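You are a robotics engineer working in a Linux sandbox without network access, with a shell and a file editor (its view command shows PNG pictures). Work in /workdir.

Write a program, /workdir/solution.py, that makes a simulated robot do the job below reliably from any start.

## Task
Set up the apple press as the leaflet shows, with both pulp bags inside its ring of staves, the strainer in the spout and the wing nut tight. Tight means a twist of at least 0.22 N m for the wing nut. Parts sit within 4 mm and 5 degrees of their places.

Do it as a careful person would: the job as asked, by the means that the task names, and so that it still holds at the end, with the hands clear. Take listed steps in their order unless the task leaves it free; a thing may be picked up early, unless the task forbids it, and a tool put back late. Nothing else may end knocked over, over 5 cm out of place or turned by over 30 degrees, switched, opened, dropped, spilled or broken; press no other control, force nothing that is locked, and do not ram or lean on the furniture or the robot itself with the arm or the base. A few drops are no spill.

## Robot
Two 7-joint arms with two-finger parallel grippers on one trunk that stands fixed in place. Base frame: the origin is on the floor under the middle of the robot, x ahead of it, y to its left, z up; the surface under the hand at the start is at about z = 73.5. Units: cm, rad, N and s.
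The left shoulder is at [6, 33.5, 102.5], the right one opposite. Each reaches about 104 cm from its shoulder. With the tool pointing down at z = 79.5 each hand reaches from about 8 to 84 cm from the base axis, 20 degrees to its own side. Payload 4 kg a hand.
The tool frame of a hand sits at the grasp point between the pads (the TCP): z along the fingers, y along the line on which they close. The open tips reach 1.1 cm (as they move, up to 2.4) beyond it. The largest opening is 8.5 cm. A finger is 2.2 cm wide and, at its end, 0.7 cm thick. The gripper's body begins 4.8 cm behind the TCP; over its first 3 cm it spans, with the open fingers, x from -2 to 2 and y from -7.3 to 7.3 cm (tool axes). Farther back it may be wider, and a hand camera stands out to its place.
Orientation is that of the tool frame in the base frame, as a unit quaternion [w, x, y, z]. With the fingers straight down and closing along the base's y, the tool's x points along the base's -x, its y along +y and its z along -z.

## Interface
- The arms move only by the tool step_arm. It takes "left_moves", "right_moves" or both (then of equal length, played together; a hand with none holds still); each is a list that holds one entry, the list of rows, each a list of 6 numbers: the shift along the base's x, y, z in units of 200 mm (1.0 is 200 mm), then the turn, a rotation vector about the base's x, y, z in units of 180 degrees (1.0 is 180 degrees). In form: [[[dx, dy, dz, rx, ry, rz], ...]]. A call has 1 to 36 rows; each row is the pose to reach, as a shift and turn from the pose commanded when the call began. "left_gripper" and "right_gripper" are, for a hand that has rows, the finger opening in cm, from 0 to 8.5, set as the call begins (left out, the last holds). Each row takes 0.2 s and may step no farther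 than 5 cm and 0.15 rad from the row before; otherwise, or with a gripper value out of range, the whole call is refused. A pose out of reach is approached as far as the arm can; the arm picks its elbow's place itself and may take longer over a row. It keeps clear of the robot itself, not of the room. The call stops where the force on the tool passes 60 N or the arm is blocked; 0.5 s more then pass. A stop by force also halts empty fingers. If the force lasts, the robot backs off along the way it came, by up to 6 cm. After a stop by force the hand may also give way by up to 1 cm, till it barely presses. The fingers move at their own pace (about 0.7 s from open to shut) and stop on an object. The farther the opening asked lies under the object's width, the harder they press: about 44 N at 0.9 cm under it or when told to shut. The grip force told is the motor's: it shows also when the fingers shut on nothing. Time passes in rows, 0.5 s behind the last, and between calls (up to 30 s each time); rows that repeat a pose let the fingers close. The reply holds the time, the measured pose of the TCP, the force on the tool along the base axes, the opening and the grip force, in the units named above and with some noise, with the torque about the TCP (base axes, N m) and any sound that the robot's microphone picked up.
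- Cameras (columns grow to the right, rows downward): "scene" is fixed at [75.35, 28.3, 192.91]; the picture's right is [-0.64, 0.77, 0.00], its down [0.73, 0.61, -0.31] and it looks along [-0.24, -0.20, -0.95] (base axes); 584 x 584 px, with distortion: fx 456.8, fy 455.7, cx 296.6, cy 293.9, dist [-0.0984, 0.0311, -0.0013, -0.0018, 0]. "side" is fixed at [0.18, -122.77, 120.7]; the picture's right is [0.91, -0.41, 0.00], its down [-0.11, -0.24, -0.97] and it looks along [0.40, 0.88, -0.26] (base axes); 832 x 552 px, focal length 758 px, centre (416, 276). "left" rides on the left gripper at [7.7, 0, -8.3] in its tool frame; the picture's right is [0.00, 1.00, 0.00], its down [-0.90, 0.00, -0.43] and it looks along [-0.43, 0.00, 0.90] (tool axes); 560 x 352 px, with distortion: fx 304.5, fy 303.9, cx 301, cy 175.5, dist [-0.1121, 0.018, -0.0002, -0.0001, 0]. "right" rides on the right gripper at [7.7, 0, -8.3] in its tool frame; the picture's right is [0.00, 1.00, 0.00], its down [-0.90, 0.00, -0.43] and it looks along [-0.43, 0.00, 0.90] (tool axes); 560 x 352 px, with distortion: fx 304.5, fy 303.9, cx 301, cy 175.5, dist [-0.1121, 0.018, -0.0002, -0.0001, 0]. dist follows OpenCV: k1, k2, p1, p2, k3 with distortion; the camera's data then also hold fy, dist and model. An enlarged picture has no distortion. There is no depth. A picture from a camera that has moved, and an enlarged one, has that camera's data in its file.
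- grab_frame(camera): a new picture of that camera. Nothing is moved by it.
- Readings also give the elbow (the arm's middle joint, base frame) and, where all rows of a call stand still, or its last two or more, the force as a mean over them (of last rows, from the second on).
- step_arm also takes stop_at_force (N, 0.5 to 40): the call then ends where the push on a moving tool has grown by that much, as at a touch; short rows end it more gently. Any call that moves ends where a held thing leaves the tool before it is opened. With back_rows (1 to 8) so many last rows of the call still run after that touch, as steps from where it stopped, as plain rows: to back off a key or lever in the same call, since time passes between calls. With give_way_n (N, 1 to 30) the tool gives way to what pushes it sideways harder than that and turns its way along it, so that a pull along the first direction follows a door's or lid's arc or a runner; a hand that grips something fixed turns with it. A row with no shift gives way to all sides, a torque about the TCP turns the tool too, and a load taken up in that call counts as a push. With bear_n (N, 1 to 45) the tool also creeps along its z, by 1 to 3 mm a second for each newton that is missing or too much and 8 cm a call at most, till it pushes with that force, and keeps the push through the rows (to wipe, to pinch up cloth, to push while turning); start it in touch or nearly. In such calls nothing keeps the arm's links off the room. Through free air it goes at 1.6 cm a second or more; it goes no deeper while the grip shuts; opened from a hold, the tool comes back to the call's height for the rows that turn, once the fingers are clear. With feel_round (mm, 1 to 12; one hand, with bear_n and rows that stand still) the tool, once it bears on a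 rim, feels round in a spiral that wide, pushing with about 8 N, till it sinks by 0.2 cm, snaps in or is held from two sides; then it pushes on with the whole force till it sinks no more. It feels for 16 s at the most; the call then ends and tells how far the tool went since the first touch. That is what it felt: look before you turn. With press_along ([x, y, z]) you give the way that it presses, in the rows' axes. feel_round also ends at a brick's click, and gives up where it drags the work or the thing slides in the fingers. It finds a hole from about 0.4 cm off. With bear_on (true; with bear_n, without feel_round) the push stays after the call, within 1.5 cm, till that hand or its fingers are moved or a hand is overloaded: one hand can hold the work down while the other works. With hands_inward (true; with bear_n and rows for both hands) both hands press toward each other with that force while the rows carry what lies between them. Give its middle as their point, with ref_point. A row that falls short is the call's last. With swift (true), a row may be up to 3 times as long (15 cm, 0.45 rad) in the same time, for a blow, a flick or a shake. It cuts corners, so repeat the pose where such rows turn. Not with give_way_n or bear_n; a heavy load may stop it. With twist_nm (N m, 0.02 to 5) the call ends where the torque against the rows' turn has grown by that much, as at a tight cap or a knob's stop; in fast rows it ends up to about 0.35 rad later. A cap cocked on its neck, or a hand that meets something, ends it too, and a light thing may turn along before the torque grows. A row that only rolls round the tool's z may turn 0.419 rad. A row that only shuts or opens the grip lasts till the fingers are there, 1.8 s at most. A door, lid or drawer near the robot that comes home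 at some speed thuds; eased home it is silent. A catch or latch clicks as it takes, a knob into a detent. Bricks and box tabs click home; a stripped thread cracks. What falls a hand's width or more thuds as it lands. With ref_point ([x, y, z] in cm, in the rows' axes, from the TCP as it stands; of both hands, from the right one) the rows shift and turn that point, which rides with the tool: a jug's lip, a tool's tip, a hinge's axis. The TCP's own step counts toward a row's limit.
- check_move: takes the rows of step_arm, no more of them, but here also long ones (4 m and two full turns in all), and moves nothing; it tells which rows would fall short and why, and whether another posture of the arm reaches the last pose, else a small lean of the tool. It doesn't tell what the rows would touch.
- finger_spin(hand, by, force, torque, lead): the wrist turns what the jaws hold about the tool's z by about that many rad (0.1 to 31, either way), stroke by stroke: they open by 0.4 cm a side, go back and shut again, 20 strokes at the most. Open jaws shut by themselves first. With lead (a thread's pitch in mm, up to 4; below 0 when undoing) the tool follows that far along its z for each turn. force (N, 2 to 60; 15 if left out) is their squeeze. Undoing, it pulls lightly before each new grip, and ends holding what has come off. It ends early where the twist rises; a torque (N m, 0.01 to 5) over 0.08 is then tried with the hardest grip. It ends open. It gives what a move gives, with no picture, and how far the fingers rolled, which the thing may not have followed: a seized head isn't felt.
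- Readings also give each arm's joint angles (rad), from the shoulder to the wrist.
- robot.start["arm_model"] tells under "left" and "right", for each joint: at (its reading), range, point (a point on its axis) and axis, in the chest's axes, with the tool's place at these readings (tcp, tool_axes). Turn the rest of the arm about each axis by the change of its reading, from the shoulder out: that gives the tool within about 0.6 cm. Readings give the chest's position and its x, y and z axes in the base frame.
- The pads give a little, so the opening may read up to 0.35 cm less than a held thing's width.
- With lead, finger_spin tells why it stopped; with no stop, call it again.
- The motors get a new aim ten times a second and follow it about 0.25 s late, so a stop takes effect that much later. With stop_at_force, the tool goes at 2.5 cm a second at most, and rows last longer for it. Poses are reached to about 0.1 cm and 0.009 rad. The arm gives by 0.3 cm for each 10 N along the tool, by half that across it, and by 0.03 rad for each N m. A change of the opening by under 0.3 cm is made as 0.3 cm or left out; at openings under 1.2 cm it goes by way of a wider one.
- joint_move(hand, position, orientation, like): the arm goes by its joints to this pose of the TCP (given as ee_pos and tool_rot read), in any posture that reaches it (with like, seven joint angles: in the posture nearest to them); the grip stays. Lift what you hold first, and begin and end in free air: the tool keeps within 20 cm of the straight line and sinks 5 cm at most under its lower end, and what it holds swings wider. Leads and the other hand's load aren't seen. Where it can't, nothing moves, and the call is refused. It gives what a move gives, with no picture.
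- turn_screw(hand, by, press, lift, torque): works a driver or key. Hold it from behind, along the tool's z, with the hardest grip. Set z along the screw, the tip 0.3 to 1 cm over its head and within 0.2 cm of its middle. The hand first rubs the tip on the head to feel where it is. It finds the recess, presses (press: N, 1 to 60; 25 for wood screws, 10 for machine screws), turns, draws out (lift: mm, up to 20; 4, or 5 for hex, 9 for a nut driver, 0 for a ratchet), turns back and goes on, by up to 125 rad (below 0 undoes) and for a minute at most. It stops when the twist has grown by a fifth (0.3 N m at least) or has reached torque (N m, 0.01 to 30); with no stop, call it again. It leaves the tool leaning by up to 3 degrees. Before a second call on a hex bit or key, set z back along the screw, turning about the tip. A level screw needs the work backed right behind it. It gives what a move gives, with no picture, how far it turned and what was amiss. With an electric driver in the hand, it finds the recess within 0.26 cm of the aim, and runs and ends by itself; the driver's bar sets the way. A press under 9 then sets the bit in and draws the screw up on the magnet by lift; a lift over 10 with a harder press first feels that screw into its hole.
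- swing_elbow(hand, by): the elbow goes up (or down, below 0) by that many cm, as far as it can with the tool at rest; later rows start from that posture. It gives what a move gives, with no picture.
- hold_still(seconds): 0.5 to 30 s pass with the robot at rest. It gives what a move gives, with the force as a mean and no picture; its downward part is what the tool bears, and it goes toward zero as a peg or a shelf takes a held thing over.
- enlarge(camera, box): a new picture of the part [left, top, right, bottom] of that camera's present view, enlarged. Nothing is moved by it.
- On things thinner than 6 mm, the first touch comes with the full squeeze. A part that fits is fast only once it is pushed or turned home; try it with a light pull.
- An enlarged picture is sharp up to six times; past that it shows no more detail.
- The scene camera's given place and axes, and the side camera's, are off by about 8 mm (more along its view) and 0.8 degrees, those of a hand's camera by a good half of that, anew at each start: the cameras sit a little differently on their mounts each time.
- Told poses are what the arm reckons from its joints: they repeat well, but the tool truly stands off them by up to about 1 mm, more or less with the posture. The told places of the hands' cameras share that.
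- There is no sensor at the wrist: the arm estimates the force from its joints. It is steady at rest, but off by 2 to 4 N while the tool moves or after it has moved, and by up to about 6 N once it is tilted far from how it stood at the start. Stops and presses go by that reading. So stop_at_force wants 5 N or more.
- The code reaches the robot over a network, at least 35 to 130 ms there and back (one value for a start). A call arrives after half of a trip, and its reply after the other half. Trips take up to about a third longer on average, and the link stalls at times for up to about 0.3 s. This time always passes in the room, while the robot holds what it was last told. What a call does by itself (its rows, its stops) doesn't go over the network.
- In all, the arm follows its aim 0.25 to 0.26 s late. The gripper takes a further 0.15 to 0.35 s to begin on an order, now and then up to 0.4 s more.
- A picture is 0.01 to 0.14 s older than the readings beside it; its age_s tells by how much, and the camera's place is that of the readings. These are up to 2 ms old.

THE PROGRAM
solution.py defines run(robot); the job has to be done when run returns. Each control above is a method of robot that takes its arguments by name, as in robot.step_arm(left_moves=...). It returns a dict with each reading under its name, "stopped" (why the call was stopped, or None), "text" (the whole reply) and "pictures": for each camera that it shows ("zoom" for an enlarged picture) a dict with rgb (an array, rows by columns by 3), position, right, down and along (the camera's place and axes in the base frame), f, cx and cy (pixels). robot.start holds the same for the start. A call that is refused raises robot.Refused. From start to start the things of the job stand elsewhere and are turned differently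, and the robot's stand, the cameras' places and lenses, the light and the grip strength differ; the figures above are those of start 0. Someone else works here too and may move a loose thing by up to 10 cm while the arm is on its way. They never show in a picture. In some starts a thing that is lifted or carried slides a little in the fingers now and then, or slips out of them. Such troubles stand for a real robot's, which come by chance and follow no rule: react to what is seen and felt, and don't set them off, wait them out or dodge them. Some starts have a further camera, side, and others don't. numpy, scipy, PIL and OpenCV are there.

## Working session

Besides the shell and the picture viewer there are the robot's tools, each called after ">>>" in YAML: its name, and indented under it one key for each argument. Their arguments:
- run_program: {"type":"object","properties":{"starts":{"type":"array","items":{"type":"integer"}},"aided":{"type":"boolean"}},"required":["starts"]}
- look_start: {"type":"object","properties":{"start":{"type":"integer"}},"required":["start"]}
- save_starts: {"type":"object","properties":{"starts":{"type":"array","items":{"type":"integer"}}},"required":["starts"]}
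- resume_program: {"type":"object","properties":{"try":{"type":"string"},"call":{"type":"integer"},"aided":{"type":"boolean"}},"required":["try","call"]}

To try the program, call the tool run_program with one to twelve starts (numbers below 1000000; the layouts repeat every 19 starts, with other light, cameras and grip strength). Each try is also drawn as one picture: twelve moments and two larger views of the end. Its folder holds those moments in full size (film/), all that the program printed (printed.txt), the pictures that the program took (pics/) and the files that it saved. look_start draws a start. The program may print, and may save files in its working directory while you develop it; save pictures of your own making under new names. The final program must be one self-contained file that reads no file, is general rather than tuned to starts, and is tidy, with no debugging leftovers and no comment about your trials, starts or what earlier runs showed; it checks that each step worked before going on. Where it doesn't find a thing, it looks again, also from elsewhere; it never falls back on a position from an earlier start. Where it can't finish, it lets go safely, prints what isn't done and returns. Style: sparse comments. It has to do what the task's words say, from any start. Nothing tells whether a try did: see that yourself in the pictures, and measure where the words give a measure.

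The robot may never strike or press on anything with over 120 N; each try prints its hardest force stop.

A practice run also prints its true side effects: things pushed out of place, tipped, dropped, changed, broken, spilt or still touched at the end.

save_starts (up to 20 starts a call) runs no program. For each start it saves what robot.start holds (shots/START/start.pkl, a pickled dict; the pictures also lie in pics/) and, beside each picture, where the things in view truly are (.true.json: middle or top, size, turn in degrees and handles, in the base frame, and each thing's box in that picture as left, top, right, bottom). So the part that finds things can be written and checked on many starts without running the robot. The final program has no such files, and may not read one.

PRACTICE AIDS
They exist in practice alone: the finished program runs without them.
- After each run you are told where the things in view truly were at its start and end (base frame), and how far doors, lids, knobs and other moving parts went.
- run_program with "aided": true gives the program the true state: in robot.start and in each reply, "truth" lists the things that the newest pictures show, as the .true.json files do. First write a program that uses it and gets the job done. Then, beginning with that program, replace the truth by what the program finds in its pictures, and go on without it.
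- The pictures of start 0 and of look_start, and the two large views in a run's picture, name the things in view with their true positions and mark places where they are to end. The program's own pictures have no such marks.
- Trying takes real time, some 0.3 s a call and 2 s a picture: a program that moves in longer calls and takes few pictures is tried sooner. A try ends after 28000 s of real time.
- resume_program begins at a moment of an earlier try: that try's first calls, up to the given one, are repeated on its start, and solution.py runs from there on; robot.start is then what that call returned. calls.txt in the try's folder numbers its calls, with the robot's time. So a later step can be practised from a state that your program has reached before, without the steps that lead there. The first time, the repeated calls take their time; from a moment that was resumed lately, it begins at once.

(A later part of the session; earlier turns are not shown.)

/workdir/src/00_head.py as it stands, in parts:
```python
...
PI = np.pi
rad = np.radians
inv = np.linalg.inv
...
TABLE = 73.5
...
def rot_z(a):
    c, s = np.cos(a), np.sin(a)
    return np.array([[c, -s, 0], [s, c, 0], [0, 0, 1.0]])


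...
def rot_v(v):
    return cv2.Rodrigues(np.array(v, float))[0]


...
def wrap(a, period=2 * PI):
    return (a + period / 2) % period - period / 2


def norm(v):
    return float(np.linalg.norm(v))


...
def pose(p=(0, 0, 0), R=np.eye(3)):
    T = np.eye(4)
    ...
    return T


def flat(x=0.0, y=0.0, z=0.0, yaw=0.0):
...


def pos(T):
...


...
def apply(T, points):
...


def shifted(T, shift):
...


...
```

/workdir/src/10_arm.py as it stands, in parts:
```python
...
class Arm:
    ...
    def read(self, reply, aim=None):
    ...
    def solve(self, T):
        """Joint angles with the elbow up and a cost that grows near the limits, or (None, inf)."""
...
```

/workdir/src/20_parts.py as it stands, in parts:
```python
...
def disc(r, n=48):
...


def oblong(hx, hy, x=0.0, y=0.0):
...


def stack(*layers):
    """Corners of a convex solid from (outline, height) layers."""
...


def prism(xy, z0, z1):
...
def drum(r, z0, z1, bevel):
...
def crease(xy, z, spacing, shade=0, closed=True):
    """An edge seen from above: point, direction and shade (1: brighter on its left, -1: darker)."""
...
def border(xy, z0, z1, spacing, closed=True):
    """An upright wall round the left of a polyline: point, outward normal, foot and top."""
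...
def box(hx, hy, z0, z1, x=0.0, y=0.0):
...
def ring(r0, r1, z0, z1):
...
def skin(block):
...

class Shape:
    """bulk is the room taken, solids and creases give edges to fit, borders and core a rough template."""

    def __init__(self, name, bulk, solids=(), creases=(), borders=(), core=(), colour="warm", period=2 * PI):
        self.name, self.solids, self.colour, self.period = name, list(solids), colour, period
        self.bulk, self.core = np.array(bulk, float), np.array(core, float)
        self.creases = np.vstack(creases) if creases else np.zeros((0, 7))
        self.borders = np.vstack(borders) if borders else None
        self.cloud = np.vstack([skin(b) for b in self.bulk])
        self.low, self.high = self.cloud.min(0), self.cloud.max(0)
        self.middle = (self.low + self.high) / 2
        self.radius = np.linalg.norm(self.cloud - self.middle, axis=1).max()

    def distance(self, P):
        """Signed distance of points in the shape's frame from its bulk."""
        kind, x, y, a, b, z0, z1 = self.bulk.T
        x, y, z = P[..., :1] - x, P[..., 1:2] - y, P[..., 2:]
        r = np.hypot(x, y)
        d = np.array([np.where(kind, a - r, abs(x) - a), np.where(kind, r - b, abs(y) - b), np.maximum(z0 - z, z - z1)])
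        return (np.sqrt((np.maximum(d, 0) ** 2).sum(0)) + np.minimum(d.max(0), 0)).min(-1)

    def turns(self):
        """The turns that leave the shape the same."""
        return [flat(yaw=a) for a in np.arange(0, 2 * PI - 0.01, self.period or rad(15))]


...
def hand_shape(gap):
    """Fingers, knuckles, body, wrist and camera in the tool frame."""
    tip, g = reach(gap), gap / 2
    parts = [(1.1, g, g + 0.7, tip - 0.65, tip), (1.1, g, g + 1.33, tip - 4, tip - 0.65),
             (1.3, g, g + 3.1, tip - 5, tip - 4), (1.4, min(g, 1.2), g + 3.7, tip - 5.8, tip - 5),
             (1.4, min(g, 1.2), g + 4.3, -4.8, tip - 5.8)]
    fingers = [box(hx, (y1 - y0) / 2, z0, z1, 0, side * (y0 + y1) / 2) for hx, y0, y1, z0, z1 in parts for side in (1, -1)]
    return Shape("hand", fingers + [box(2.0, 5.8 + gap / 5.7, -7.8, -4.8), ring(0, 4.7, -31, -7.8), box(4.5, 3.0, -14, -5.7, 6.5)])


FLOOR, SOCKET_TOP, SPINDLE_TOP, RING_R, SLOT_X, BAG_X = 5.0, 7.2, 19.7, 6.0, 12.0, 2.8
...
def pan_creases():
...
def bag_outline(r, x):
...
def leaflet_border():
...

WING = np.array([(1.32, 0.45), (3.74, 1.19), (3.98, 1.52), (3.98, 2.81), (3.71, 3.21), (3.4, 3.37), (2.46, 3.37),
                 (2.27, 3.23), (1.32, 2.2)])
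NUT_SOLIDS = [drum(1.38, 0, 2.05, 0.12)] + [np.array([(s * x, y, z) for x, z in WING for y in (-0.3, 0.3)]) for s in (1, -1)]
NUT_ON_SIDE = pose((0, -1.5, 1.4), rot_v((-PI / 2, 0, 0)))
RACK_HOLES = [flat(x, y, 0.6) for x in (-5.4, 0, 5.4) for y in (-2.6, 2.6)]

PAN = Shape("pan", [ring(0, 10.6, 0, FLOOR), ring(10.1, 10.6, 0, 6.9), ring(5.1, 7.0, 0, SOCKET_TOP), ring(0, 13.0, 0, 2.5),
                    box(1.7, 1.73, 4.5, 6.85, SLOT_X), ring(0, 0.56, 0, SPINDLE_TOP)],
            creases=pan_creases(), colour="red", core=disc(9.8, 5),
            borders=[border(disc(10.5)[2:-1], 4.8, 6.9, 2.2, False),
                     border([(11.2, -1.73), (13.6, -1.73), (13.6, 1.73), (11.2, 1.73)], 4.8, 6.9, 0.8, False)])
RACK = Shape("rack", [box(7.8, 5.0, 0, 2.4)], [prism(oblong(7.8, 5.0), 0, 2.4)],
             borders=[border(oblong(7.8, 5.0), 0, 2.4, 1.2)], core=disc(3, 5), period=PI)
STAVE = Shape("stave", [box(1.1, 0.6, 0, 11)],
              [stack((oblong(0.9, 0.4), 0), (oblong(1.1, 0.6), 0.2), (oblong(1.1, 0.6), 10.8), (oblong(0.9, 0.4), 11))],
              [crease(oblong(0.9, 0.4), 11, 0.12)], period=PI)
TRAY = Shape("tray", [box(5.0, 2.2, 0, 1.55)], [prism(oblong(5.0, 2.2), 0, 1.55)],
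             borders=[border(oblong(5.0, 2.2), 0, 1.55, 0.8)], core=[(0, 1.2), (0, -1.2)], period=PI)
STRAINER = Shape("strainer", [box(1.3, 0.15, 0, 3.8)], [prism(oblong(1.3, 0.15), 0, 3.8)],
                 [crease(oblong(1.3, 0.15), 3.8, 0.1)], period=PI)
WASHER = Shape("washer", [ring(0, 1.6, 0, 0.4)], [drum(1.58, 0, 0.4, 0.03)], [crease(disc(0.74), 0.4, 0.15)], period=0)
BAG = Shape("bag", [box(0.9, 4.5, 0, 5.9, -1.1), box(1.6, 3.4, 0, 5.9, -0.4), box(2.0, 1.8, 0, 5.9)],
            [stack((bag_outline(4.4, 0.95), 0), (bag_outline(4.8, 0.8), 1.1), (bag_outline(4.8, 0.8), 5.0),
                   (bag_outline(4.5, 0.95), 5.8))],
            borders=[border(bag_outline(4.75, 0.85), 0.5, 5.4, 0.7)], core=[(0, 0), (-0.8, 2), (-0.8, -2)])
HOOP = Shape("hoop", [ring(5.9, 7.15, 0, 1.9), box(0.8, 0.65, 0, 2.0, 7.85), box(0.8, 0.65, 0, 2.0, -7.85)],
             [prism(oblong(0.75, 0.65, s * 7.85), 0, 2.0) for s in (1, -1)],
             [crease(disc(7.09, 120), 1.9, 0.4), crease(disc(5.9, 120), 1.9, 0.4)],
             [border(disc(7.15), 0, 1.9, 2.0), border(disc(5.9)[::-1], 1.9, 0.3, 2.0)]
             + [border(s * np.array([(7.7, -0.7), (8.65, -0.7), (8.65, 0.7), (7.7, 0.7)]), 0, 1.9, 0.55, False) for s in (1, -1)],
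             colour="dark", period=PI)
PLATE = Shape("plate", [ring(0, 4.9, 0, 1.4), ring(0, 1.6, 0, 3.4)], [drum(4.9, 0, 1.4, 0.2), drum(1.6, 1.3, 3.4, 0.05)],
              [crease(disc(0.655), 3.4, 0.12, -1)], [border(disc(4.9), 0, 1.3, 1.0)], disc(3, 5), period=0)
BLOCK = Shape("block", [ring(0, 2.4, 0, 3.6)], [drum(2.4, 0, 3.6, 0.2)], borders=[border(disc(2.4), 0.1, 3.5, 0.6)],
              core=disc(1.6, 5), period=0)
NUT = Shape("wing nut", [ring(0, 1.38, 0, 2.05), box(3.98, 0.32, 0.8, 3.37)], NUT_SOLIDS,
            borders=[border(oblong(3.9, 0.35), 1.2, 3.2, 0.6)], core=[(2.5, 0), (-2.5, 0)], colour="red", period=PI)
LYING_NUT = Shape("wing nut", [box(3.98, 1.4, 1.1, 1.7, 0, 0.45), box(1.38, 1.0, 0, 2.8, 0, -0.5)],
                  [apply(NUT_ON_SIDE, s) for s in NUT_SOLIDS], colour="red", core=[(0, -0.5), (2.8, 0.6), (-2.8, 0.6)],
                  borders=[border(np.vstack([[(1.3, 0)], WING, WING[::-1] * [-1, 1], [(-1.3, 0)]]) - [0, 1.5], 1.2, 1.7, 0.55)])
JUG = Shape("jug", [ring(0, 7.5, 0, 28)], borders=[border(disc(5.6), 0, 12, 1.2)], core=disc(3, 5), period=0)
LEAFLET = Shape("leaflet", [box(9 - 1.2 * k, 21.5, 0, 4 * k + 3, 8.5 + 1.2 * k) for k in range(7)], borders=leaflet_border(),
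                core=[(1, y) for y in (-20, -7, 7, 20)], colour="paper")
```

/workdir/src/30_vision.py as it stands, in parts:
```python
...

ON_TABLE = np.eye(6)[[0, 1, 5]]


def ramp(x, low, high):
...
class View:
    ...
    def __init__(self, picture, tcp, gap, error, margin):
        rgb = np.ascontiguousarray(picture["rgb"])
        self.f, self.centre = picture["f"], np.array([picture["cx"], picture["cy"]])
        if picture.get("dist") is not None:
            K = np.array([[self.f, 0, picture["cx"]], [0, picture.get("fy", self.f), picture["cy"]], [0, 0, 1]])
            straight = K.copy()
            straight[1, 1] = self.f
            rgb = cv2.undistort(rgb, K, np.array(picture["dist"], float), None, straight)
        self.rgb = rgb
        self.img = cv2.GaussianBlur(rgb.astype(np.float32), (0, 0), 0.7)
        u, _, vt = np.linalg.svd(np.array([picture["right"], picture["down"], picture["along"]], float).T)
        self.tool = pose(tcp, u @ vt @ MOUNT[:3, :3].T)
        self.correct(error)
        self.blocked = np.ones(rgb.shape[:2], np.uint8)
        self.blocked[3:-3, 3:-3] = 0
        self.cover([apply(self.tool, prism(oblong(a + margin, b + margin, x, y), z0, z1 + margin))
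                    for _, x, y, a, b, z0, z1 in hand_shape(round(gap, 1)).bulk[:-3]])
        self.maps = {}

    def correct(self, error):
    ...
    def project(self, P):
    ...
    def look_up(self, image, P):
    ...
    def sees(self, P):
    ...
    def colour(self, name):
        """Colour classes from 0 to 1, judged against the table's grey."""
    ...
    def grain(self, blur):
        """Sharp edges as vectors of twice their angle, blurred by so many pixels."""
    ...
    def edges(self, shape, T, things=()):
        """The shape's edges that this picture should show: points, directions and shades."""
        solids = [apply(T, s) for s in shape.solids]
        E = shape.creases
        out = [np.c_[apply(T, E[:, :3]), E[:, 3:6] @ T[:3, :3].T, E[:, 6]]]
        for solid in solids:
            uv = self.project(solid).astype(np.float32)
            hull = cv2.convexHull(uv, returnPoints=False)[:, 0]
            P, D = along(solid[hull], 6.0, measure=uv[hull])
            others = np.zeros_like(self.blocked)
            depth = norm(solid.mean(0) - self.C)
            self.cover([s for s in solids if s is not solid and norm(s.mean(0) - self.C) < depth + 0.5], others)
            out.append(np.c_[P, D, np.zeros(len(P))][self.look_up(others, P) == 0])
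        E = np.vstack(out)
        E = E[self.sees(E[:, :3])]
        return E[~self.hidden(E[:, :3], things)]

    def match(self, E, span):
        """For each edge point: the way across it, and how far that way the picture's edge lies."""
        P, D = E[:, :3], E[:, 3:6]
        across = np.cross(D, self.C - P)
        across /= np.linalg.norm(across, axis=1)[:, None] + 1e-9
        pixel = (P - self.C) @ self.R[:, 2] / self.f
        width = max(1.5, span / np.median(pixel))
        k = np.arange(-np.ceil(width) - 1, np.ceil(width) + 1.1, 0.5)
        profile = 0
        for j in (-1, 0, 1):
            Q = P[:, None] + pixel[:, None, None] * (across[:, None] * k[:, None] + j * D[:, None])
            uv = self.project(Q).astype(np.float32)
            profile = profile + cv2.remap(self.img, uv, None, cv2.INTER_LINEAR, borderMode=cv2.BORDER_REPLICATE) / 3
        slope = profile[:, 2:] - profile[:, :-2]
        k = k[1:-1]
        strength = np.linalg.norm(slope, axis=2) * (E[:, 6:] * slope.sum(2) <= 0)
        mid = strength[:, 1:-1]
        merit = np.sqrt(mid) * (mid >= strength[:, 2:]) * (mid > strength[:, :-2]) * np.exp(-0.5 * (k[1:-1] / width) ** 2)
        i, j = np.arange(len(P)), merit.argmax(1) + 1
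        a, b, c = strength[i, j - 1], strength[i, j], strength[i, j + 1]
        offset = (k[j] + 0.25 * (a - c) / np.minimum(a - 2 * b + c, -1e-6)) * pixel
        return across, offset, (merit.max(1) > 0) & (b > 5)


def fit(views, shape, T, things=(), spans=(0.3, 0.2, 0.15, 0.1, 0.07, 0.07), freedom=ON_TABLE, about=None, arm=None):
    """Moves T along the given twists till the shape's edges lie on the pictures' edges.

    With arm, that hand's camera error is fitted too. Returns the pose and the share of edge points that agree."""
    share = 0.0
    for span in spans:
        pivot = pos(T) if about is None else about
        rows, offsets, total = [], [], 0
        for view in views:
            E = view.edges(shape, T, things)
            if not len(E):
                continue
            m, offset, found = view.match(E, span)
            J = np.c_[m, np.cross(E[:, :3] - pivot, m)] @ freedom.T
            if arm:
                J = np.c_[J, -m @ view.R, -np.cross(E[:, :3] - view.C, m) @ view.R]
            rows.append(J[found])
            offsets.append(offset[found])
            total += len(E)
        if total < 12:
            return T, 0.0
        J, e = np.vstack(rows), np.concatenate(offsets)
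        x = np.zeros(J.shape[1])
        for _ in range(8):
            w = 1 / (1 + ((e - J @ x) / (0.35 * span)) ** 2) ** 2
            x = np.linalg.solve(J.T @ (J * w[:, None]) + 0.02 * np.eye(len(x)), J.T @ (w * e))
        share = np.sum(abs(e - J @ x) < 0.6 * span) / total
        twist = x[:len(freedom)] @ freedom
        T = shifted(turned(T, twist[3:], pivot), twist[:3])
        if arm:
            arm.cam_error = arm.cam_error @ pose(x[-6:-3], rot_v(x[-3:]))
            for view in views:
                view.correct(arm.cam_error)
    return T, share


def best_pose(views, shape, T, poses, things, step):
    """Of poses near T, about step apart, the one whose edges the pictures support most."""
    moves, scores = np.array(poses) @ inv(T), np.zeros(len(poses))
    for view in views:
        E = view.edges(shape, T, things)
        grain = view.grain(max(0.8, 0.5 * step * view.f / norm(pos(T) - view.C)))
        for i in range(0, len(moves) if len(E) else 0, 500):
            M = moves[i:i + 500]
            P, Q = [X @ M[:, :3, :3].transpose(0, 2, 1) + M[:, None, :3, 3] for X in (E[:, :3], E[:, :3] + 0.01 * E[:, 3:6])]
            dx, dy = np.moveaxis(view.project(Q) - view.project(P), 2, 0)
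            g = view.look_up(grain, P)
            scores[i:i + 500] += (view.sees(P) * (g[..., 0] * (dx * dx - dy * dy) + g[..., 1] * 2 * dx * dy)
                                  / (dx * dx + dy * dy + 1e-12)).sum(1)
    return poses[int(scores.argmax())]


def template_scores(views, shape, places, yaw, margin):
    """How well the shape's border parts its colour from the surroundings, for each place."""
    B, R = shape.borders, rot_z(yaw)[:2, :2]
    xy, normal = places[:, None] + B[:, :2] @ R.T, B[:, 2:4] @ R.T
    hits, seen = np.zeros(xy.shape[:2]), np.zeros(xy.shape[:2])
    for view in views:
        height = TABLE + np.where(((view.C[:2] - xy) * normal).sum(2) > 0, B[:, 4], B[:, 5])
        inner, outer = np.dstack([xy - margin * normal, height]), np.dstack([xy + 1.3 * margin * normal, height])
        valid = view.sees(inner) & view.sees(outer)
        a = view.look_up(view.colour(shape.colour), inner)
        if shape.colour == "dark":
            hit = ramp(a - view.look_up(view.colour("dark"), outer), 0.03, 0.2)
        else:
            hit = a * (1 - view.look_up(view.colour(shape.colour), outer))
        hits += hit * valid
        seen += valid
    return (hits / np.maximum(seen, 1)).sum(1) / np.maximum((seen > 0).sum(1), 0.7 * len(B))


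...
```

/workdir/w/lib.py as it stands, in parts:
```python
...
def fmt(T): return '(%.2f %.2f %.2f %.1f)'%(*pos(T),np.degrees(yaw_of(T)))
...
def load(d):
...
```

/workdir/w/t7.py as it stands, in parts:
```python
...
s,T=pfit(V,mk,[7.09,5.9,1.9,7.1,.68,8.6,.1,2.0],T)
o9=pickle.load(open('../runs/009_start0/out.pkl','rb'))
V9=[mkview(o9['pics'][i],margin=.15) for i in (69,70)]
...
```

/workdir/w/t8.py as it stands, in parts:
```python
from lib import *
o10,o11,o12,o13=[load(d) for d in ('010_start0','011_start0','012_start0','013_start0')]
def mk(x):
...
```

View /workdir/w/a.png

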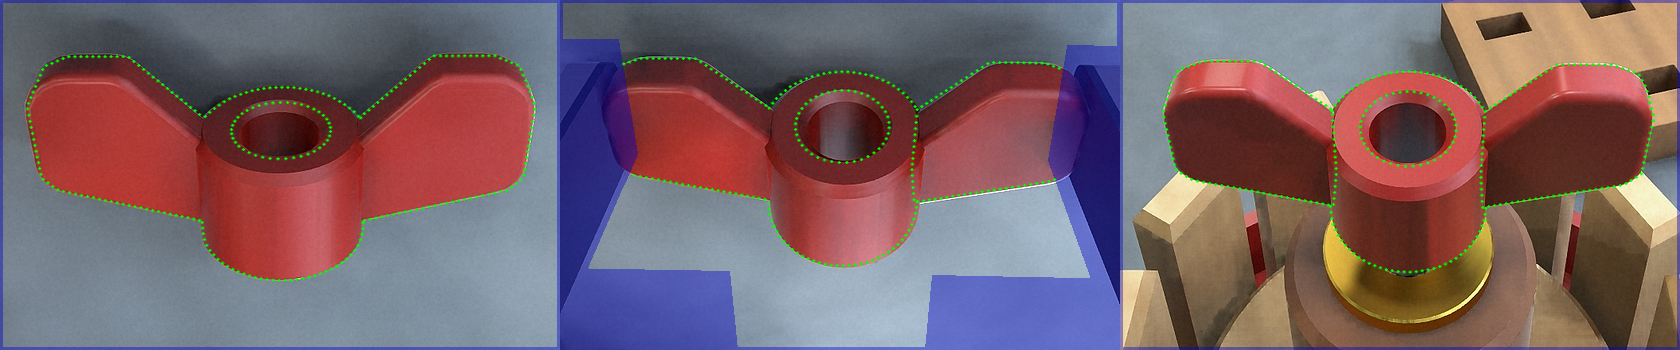

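```bash
cd /workdir && python - <<'E'
import re
p='src/20_parts.py'; s=open(p).read()
s=s.replace('''    return Shape("hand", fingers + [box(2.0, 5.8 + gap / 5.7, -7.8, -4.8), ring(0, 4.7, -31, -7.8), box(4.5, 3.0, -14, -5.7, 6.5)])''',
'''    return Shape("hand", fingers + [box(2.0, 5.8 + gap / 5.7, -7.8, -4.8), ring(0, 4.4, -24, -7.8), ring(0, 6.5, -36, -24),
                                    box(0.9, 1.8, -12, -7.8, -4.6), box(3.5, 1.8, -13.5, -7.4, 6.8), box(2.2, 4.8, -16.3, -13.5, 5.6)])''')
s=s.replace('''WING = np.array([(1.32, 0.45), (3.74, 1.19), (3.98, 1.52), (3.98, 2.81), (3.71, 3.21), (3.4, 3.37), (2.46, 3.37),
                 (2.27, 3.23), (1.32, 2.2)])
NUT_SOLIDS = [drum(1.38, 0, 2.05, 0.12)] + [np.array([(s * x, y, z) for x, z in WING for y in (-0.3, 0.3)]) for s in (1, -1)]''',
'''WING = np.array([(1.3, 0.47), (3.7, 1.13), (3.95, 1.39), (3.95, 2.77), (3.76, 3.12), (3.36, 3.3), (2.42, 3.3), (1.3, 2.07)])
NUT_SOLIDS = [drum(1.39, 0, 2.13, 0.11)] + [np.array([(s * x, y, z) for x, z in WING for y in (-0.35, 0.35)]) for s in (1, -1)]''')
s=s.replace('[prism(oblong(0.75, 0.65, s * 7.85), 0, 2.0) for s in (1, -1)]','[prism(oblong(0.78, 0.66, s * 7.88), 0.1, 1.95) for s in (1, -1)]').replace('crease(disc(7.09, 120), 1.9, 0.4), crease(disc(5.9, 120), 1.9, 0.4)','crease(disc(7.08, 120), 1.86, 0.4), crease(disc(5.89, 120), 1.86, 0.4)')
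s=s.replace('[drum(1.58, 0, 0.4, 0.03)], [crease(disc(0.74), 0.4, 0.15)]','[drum(1.58, 0, 0.33, 0.03)], [crease(disc(0.74), 0.33, 0.15)]')
open(p,'w').write(s)
p='src/30_vision.py'; s=open(p).read(); s=s.replace('.bulk[:-3]','.bulk[:10]'); open(p,'w').write(s)
E
df -h /workdir | tail -1; du -sh runs; cd w; cat > t9.py <<'E'
from lib import *
rng=np.random.default_rng(0)
def stats(v,sh,T,th):
    E=v.edges(sh,T,th)
    if len(E)<12: return [0,0,0]
    out=[]
    m,off,ok=v.match(E,.07); out.append((ok&(abs(off)<.042)).mean())
    m,off,ok=v.match(E,.25); out.append((ok&(abs(off)<.09)).mean())
    g=v.look_up(v.grain(1.5),E[:,:3]); d=v.project(E[:,:3]+.01*E[:,3:6])-v.project(E[:,:3]); dx,dy=d.T
    out.append((((g[:,0]*(dx*dx-dy*dy)+g[:,1]*2*dx*dy)/(dx*dx+dy*dy))>.15).mean())
    return out
R={}
for d in ('009_start0','010_start0','012_start0','016_start0'):
    o=load(d)
    for f in o['fits']:
        if len(f['pics'])>1 or f['shape']=='PAN' or (d[:3]=='009' and f['shape']=='HOOP') or (d[:3]=='010' and f['pics'][0]>1): continue
        if f['shape']=='STAVE' and f['pics'][0]%4: continue
        v=o['V'](f['pics'][0]); sh=f['sh']; sp=(.4,.3,.2,.15,.1,.07)
        T,_=fit([v],sh,f['T0'],f['th'],sp); r=R.setdefault(f['shape'],([],[])); r[0].append(stats(v,sh,T,f['th']))
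        for k in range(4):
            a=rng.uniform(0,7); T1,_=fit([v],sh,shifted(T@flat(yaw=rng.normal()*.3),rng.uniform(.8,3)*np.array([np.cos(a),np.sin(a),0])),f['th'],sp)
            if norm(pos(T1)-pos(T))>.4: r[1].append(stats(v,sh,T1,f['th']))
for k,(a,b) in R.items(): print('%-9s'%k,len(a),'true min',np.min(a,0).round(2),'med',np.median(a,0).round(2),'| false max',np.max(b,0).round(2),'med',np.median(b,0).round(2))
E
python t9.py
```

```text
/dev/vda        252G  2.0G   80G   3% /
508M	runs
TRAY      1 true min [1.   1.   0.98] med [1.   1.   0.98] | false max [0.65 0.66 0.62] med [0.12 0.18 0.28]
STRAINER  3 true min [0.69 0.99 0.92] med [0.98 0.99 0.96] | false max [0.62 0.65 0.62] med [0.34 0.34 0.33]
BAG       8 true min [0.55 0.65 0.8 ] med [0.7  0.88 0.98] | false max [0.57 0.55 0.54] med [0.27 0.29 0.16]
RACK      2 true min [0.96 0.96 0.88] med [0.96 0.96 0.89] | false max [0.33 0.38 0.47] med [0.21 0.29 0.33]
STAVE     9 true min [0.75 0.72 0.85] med [0.86 0.79 0.93] | false max [0.54 0.6  0.59] med [0.26 0.35 0.25]
PLATE     4 true min [0.77 0.59 0.87] med [0.86 0.93 0.92] | false max [0.23 0.29 0.33] med [0.16 0.2  0.14]
BLOCK     4 true min [0.9  0.87 0.84] med [0.98 0.93 0.97] | false max [0.39 0.39 0.33] med [0.18 0.24 0.13]
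WASHER    3 true min [0.54 0.65 0.62] med [0.75 0.83 0.96] | false max [0.37 0.54 0.36] med [0.28 0.31 0.24]
LYING_NUT 4 true min [0.79 0.97 0.94] med [0.95 0.98 0.98] | false max [0.49 0.5  0.42] med [0.25 0.33 0.18]
NUT       1 true min [0.91 0.96 0.94] med [0.91 0.96 0.94] | false max [0.32 0.44 0.32] med [0.28 0.4  0.25]
HOOP      6 true min [0.26 0.3  0.33] med [0.53 0.46 0.64] | false max [0.82 0.65 0.76] med [0.18 0.24 0.2 ]
```

```bash
cd /workdir/w && python - <<'E'
s=open('t9.py').read()
a=s.index('    out=[]'); b=s.index('    return out')
s=s[:a]+'''    out=[]
    g=v.look_up(v.grain(max(1.2,.035*v.f/norm(pos(T)-v.C))),E[:,:3]); d=v.project(E[:,:3]+.01*E[:,3:6])-v.project(E[:,:3]); d/=np.linalg.norm(d,axis=1)[:,None]; dx,dy=d.T
    a=(g[:,0]*(dx*dx-dy*dy)+g[:,1]*2*dx*dy)
    for th_ in (.08,.15,.25):
        w=a>th_; out.append(np.linalg.eigvals(np.linalg.solve(d.T@d+.5*np.eye(2),d[w].T@d[w])).real.min())
'''+s[b:]
s=s.replace("r[0].append(stats(v,sh,T,f['th']))","r[0].append(stats(v,sh,T,f['th'])); min(r[0][-1][:2])<.6 and print(d,f['pics'],f['shape'],np.round(r[0][-1],2))")
open('t9.py','w').write(s)
E
python t9.py
```

```text
009_start0 [32] RACK [0.58 0.58 0.58]
009_start0 [83] WASHER [0.55 0.55 0.53]
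016_start0 [1] HOOP [0.06 0.   0.  ]
016_start0 [2] HOOP [0.05 0.05 0.  ]
016_start0 [3] HOOP [0.29 0.   0.  ]
016_start0 [4] HOOP [0.15 0.   0.  ]
TRAY      1 true min [0.96 0.93 0.93] med [0.96 0.93 0.93] | false max [0.37 0.31 0.27] med [0.09 0.02 0.01]
STRAINER  3 true min [0.67 0.67 0.48] med [0.67 0.67 0.48] | false max [0.26 0.26 0.26] med [0. 0. 0.]
BAG       8 true min [0.76 0.72 0.53] med [0.95 0.93 0.9 ] | false max [0.55 0.47 0.45] med [0.08 0.03 0.02]
RACK      2 true min [0.58 0.58 0.58] med [0.67 0.63 0.62] | false max [0.23 0.11 0.11] med [0.07 0.01 0.01]
STAVE     9 true min [0.77 0.77 0.59] med [0.91 0.87 0.86] | false max [0.61 0.54 0.47] med [0.11 0.06 0.03]
PLATE     4 true min [0.86 0.83 0.75] med [0.92 0.89 0.83] | false max [0.35 0.27 0.22] med [0.12 0.08 0.06]
BLOCK     4 true min [0.9  0.79 0.66] med [0.96 0.95 0.85] | false max [0.2  0.2  0.16] med [0.09 0.07 0.04]
WASHER    3 true min [0.55 0.55 0.53] med [0.98 0.97 0.91] | false max [0.35 0.26 0.24] med [0.15 0.1  0.09]
LYING_NUT 4 true min [0.93 0.85 0.72] med [0.94 0.93 0.86] | false max [0.29 0.24 0.21] med [0.17 0.1  0.05]
NUT       1 true min [0.94 0.9  0.82] med [0.94 0.9  0.82] | false max [0.31 0.25 0.21] med [0.25 0.19 0.13]
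HOOP      6 true min [0.05 0.   0.  ] med [0.22 0.03 0.  ] | false max [0.61 0.58 0.56] med [0.13 0.09 0.06]
```

```bash
cd /workdir && cp -r src src_v1 && python - <<'E'
p='src/20_parts.py'; s=open(p).read()
a=s.index('class Shape:'); b=s.index('    def distance(self, P):')
s=s[:a]+'''class Posture:
    """A way to rest on the table, with the borders and some inner points that show from above."""

    def __init__(self, borders, core=(), period=2 * PI, local=np.eye(4)):
        self.borders, self.core, self.period, self.local = np.vstack(borders), np.array(core, float), period, local


class Shape:
    """bulk is the room taken; solids (by their outlines) and creases give the edges to fit."""

    def __init__(self, name, bulk, solids=(), creases=(), postures=(), colour="warm", period=2 * PI):
        self.name, self.solids, self.postures, self.colour, self.period = name, list(solids), list(postures), colour, period
        self.bulk = np.array(bulk, float)
        self.creases = np.vstack(creases) if creases else np.zeros((0, 7))
        self.cloud = np.vstack([skin(b) for b in self.bulk])
        self.low, self.high = self.cloud.min(0), self.cloud.max(0)
        self.middle = (self.low + self.high) / 2
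        self.radius = np.linalg.norm(self.cloud - self.middle, axis=1).max()

'''+s[b:]
a=s.index('NUT_SOLIDS =')
s=s[:a]+'''RACK_HOLES = [flat(x, y, 0.6) for x in (-5.4, 0, 5.4) for y in (-2.6, 2.6)]
TRAY_SLOT, TRAY_PEG = flat(2.6, 0, 0.4), flat(-2.6, 0, 2.45)

PAN = Shape("pan", [ring(0, 10.6, 0, FLOOR), ring(10.1, 10.6, 0, 6.9), ring(5.1, 7.0, 0, SOCKET_TOP), ring(0, 13.0, 0, 2.5),
                    box(1.7, 1.73, 4.5, 6.85, SLOT_X), ring(0, 0.56, 0, SPINDLE_TOP)], [], pan_creases(),
            [Posture([border(disc(10.5)[2:-1], 4.8, 6.9, 2.2, False),
                      border([(11.2, -1.73), (13.6, -1.73), (13.6, 1.73), (11.2, 1.73)], 4.8, 6.9, 0.8, False)], disc(9.8, 5))],
            "red")
RACK = Shape("rack", [box(7.8, 5.0, 0, 2.4)], [prism(oblong(7.8, 5.0), 0, 2.4)], [],
             [Posture([border(oblong(7.8, 5.0), 0, 2.4, 1.2)], disc(3, 5), PI)], period=PI)
TRAY = Shape("tray", [box(5.0, 2.2, 0, 1.55)], [prism(oblong(5.0, 2.2), 0, 1.55)], [],
             [Posture([border(oblong(5.0, 2.2), 0, 1.55, 0.8)], [(0, 1.2), (0, -1.2)], PI)], period=PI)
JUG = Shape("jug", [ring(0, 7.5, 0, 28)], [], [], [Posture([border(disc(5.6), 0, 12, 1.2)], disc(3, 5), 0)], period=0)
LEAFLET = Shape("leaflet", [box(9 - 1.2 * k, 21.5, 0, 4 * k + 3, 8.5 + 1.2 * k) for k in range(7)], [], [],
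                [Posture(leaflet_border(), [(1, y) for y in (-20, -7, 7, 20)])], "paper")
STRAINER = Shape("strainer", [box(1.3, 0.15, 0, 3.8)], [prism(oblong(1.3, 0.15), 0, 3.8)],
                 [crease(oblong(1.3, 0.15), 3.8, 0.1)], [], "paper", PI)
BAG = Shape("pulp bag", [box(0.9, 4.5, 0, 5.9, -1.1), box(1.6, 3.4, 0, 5.9, -0.4), box(2.0, 1.8, 0, 5.9)],
            [stack((bag_outline(4.4, 0.95), 0), (bag_outline(4.8, 0.8), 1.1), (bag_outline(4.8, 0.8), 5.0),
                   (bag_outline(4.5, 0.95), 5.8))], [],
            [Posture([border(bag_outline(4.75, 0.85), 0.5, 5.4, 0.7)], [(0, 0), (-0.8, 2), (-0.8, -2)])])
STAVE = Shape("stave", [box(1.1, 0.6, 0, 11)],
              [stack((oblong(0.9, 0.4), 0), (oblong(1.1, 0.6), 0.2), (oblong(1.1, 0.6), 10.8), (oblong(0.9, 0.4), 11))],
              [crease(oblong(0.9, 0.4), 11, 0.12)], [], period=PI)
LUG = np.array([(7.3, -0.68), (8.64, -0.68), (8.64, 0.68), (7.3, 0.68)])
LUGS = Shape("lugs", [box(0.8, 0.7, 0, 2.0, s * 7.85) for s in (1, -1)], [], [crease(s * LUG, 1.85, 0.1, 0, False) for s in (1, -1)])
HOOP = Shape("hoop", [ring(5.9, 7.15, 0, 1.9), *LUGS.bulk], [prism(s * LUG, 0.1, 1.93) for s in (1, -1)],
             [crease(disc(7.08, 120), 1.86, 0.4), crease(disc(5.89, 120), 1.86, 0.4)],
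             [Posture([border(disc(7.15), 0, 1.9, 2.0), border(disc(5.9)[::-1], 1.9, 0.3, 2.0)], period=0)], "dark", PI)
PLATE = Shape("plate", [ring(0, 4.9, 0, 1.4), ring(0, 1.6, 0, 3.4)], [drum(4.9, 0, 1.4, 0.2), drum(1.6, 1.3, 3.4, 0.05)],
              [crease(disc(0.655), 3.4, 0.12, -1)], [Posture([border(disc(4.9), 0, 1.3, 1.0)], disc(3, 5), 0)], period=0)
BLOCK = Shape("block", [ring(0, 2.4, 0, 3.6)], [drum(2.4, 0, 3.6, 0.2)], [],
              [Posture([border(disc(2.4), 0.1, 3.5, 0.6)], disc(1.6, 5), 0)], period=0)
WASHER = Shape("washer", [ring(0, 1.6, 0, 0.33)], [drum(1.58, 0, 0.33, 0.03)], [crease(disc(0.74), 0.33, 0.15)],
               [Posture([border(disc(1.6), 0, 0.3, 0.4)], disc(1.15, 5), 0)], "yellow", 0)
NUT = Shape("wing nut", [ring(0, 1.39, 0, 2.13), box(3.98, 0.35, 0.8, 3.3)],
            [drum(1.39, 0, 2.13, 0.11)] + [np.array([(s * x, y, z) for x, z in WING for y in (-0.35, 0.35)]) for s in (1, -1)],
            [crease(disc(0.8), 2.13, 0.15)],
            [Posture([border(np.vstack([[(1.3, 0)], WING, WING[::-1] * [-1, 1], [(-1.3, 0)]]) - [0, 1.5], 1.2, 1.7, 0.55)],
                     [(0, -0.5), (2.8, 0.6), (-2.8, 0.6)], local=pose((0, -1.5, 1.4), rot_v((-PI / 2, 0, 0))))], "red", PI)
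'''
open(p,'w').write(s)

p='src/30_vision.py'; s=open(p).read()
s=s.replace('''        E = shape.creases
        out = [np.c_[apply(T, E[:, :3]), E[:, 3:6] @ T[:3, :3].T, E[:, 6]]]''','''        E = shape.creases if (self.C - apply(T, shape.high)) @ T[:3, 2] > 0 else shape.creases[:0]
        out = [np.c_[apply(T, E[:, :3]), E[:, 3:6] @ T[:3, :3].T, E[:, 6]]]''')
s=s.replace('''    def match(self, E, span):''','''    def headings(self, P, Q):
        """The picture's directions from points P to Q."""
        d = self.project(Q) - self.project(P)
        return d / (np.linalg.norm(d, axis=-1, keepdims=True) + 1e-9)

    def backing(self, grain, P, d):
        """How strongly the picture shows an edge along d at P."""
        g = self.look_up(grain, P)
        return self.sees(P) * (g[..., 0] * (d[..., 0] ** 2 - d[..., 1] ** 2) + g[..., 1] * 2 * d[..., 0] * d[..., 1])

    def support(self, shape, T, things=()):
        """The share of the shape's edges that the picture shows, in the direction where it is least."""
        E = self.edges(shape, T, things)
        P, d = E[:, :3], self.headings(E[:, :3], E[:, :3] + 0.01 * E[:, 3:6])
        shown = d[self.backing(self.grain(max(1.2, 0.035 * self.f / norm(pos(T) - self.C))), P, d) > 0.12]
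        return np.linalg.eigvals(np.linalg.solve(d.T @ d + 0.5 * np.eye(2), shown.T @ shown)).real.min()

    def match(self, E, span):''')
s=s.replace('''def fit(views, shape, T, things=(), spans=(0.3, 0.2, 0.15, 0.1, 0.07, 0.07), freedom=ON_TABLE, about=None, arm=None):
    """Moves T along the given twists till the shape's edges lie on the pictures' edges.

    With arm, that hand's camera error is fitted too. Returns the pose and the share of edge points that agree."""
    share = 0.0
''','''def fit(views, shape, T, things=(), spans=SPANS, freedom=None, about=None, arm=None):
    """Moves T along the given twists till the shape's edges lie on the pictures' edges.

    With arm, that hand's camera error is fitted too."""
    if freedom is None:
        freedom = ON_TABLE if shape.period or abs(T[2, 2]) < 0.5 else ON_TABLE[:2]
''').replace('''        rows, offsets, total = [], [], 0''','''        rows, offsets = [], []''').replace('''            total += len(E)
        if total < 12:
            return T, 0.0''','''        if sum(map(len, rows)) < 12:
            break''').replace('''        share = np.sum(abs(e - J @ x) < 0.6 * span) / total
''','').replace('    return T, share\n','    return T\n').replace("ON_TABLE = np.eye(6)[[0, 1, 5]]","ON_TABLE = np.eye(6)[[0, 1, 5]]\nSPANS = (0.4, 0.3, 0.2, 0.15, 0.1, 0.07)")
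s=s.replace('''            dx, dy = np.moveaxis(view.project(Q) - view.project(P), 2, 0)
            g = view.look_up(grain, P)
            scores[i:i + 500] += (view.sees(P) * (g[..., 0] * (dx * dx - dy * dy) + g[..., 1] * 2 * dx * dy)
                                  / (dx * dx + dy * dy + 1e-12)).sum(1)''','''            scores[i:i + 500] += view.backing(grain, P, view.headings(P, Q)).sum(1)''')
a=s.index('def template_scores'); 
s=s[:a]+'''def template_scores(views, colour, borders, places, yaw, margin):
    """How well the borders part a colour from the surroundings, for each place."""
    R = rot_z(yaw)[:2, :2]
    xy, normal = places[:, None] + borders[:, :2] @ R.T, borders[:, 2:4] @ R.T
    hits, seen = np.zeros(xy.shape[:2]), np.zeros(xy.shape[:2])
    for view in views:
        height = TABLE + np.where(((view.C[:2] - xy) * normal).sum(2) > 0, borders[:, 4], borders[:, 5])
        inner, outer = np.dstack([xy - margin * normal, height]), np.dstack([xy + 1.3 * margin * normal, height])
        valid = view.sees(inner) & view.sees(outer)
        a, b = view.look_up(view.colour(colour), inner), view.look_up(view.colour(colour), outer)
        hits += valid * (ramp(a - b, 0.03, 0.2) if colour == "dark" else a * (1 - b))
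        seen += valid
    return (hits / np.maximum(seen, 1)).sum(1) / np.maximum((seen > 0).sum(1), 0.7 * len(borders))


def grid(centre, half, step):
    half = np.broadcast_to(half, 2)
    return np.array(list(itertools.product(*[c + np.arange(-h, h + 1e-6, step) for c, h in zip(centre[:2], half)])))


def search(views, shape, posture, centre, half, things=(), count=2):
    """The best poses on the table for a shape within a window, as (score, pose)."""
    score_at = functools.partial(template_scores, views, shape.colour, posture.borders)
    places, inside = grid(centre, half, 0.8), np.linalg.norm(posture.borders[:, :2], axis=1).min()
    for thing in things:
        places = places[thing.shape.distance(apply(inv(thing.T), np.c_[places, np.full(len(places), TABLE + 1)])) > 0.7 * inside]
    found = []
    for yaw in np.arange(0, 0.1 if shape is PAN else posture.period or 0.1, rad(10)):
        near = places
        if len(posture.core):
            core = apply(flat(z=TABLE + posture.borders[:, 5].mean(), yaw=yaw), np.c_[posture.core, np.zeros(len(posture.core))])
            core = np.c_[places, np.zeros(len(places))][:, None] + core
            seen = np.array([v.sees(core) for v in views])
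            hits = np.array([v.look_up(v.colour(shape.colour), core) for v in views]) * seen
            near = places[hits.sum((0, 2)) > 0.55 * seen.sum((0, 2)) + 0.3]
        if len(near):
            scores = score_at(near, yaw, 0.55)
            found += [(scores[i], near[i], yaw) for i in np.argsort(-scores)[:60]]
    peaks = []
    for _, xy, yaw in sorted(found, key=lambda f: -f[0]):
        if len(peaks) < count and all(norm(xy - other) > 1.2 * shape.radius for other, _ in peaks):
            peaks.append((xy, yaw))
    out = []
    for xy, yaw in peaks:
        for window, step, turn, margin in ((0.8, 0.27, rad(4), 0.35), (0.24, 0.12, rad(1.5), 0.22)):
            near = grid(xy, window, step)
            tries = yaw + turn * np.arange(-2, 3) if posture.period else np.zeros(1)
            if shape is PAN and margin > 0.3:
                tries = np.arange(0, 2 * PI, turn)
            scores = np.array([score_at(near, a, margin) for a in tries])
            i, j = np.nonzero(scores >= scores.max() - 0.005)
            xy, yaw = near[j].mean(0), tries[i[0]] + wrap(tries[i] - tries[i[0]]).mean()
        out.append((float(score_at(xy[None], yaw, 0.5)[0]), flat(*xy, TABLE, yaw) @ posture.local))
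    return out


def hoop_pose(views, T, things):
    """The hoop near T: first its ring, then its lugs, by their edges alone."""
    T = best_pose(views, HOOP, T, [shifted(T, (x, y, 0)) for x, y in grid((0, 0), 2.1, 0.14)], things, 0.14)
    return best_pose(views, LUGS, T, [T @ flat(yaw=a) for a in rad(np.arange(0, 180, 0.7))], (), 0.14)
'''
open(p,'w').write(s)
E
cd w && python - <<'E'
from lib import *
o=load('009_start0'); T=flat(50.86,-37.77,TABLE,0)
for ids in ([69],range(9)):
    V=[o['V'](i) for i in ids]
    if len(ids)>1:
        for v in V: v.correct(o['pics'][69]['err'])
    r=search(V,HOOP,HOOP.postures[0],pos(T),13); t=time.time()
    H=hoop_pose(V,r[0][1],()); F=fit(V,HOOP,H); print([(round(s,2),fmt(x)) for s,x in r],fmt(H),fmt(F),V[0].support(HOOP,F),V[0].support(LUGS,F),V[0].support(LUGS,F@flat(yaw=.5)),time.time()-t)
E
```

```text
Traceback (most recent call last):
  File "<stdin>", line 1, in <module>
  File "/workdir/w/lib.py", line 2, in <module>
    for _f in sorted(glob.glob('/workdir/src/*.py')): exec(compile(open(_f).read(),_f,'exec'))
                                                      ~~~~^^^^^^^^^^^^^^^^^^^^^^^^^^^^^^^^^^^^
  File "/workdir/src/45_grasps.py", line 29, in <module>
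    LYING_NUT: [g for way in (1, -1) for g in
    ^^^^^^^^^
NameError: name 'LYING_NUT' is not defined
```

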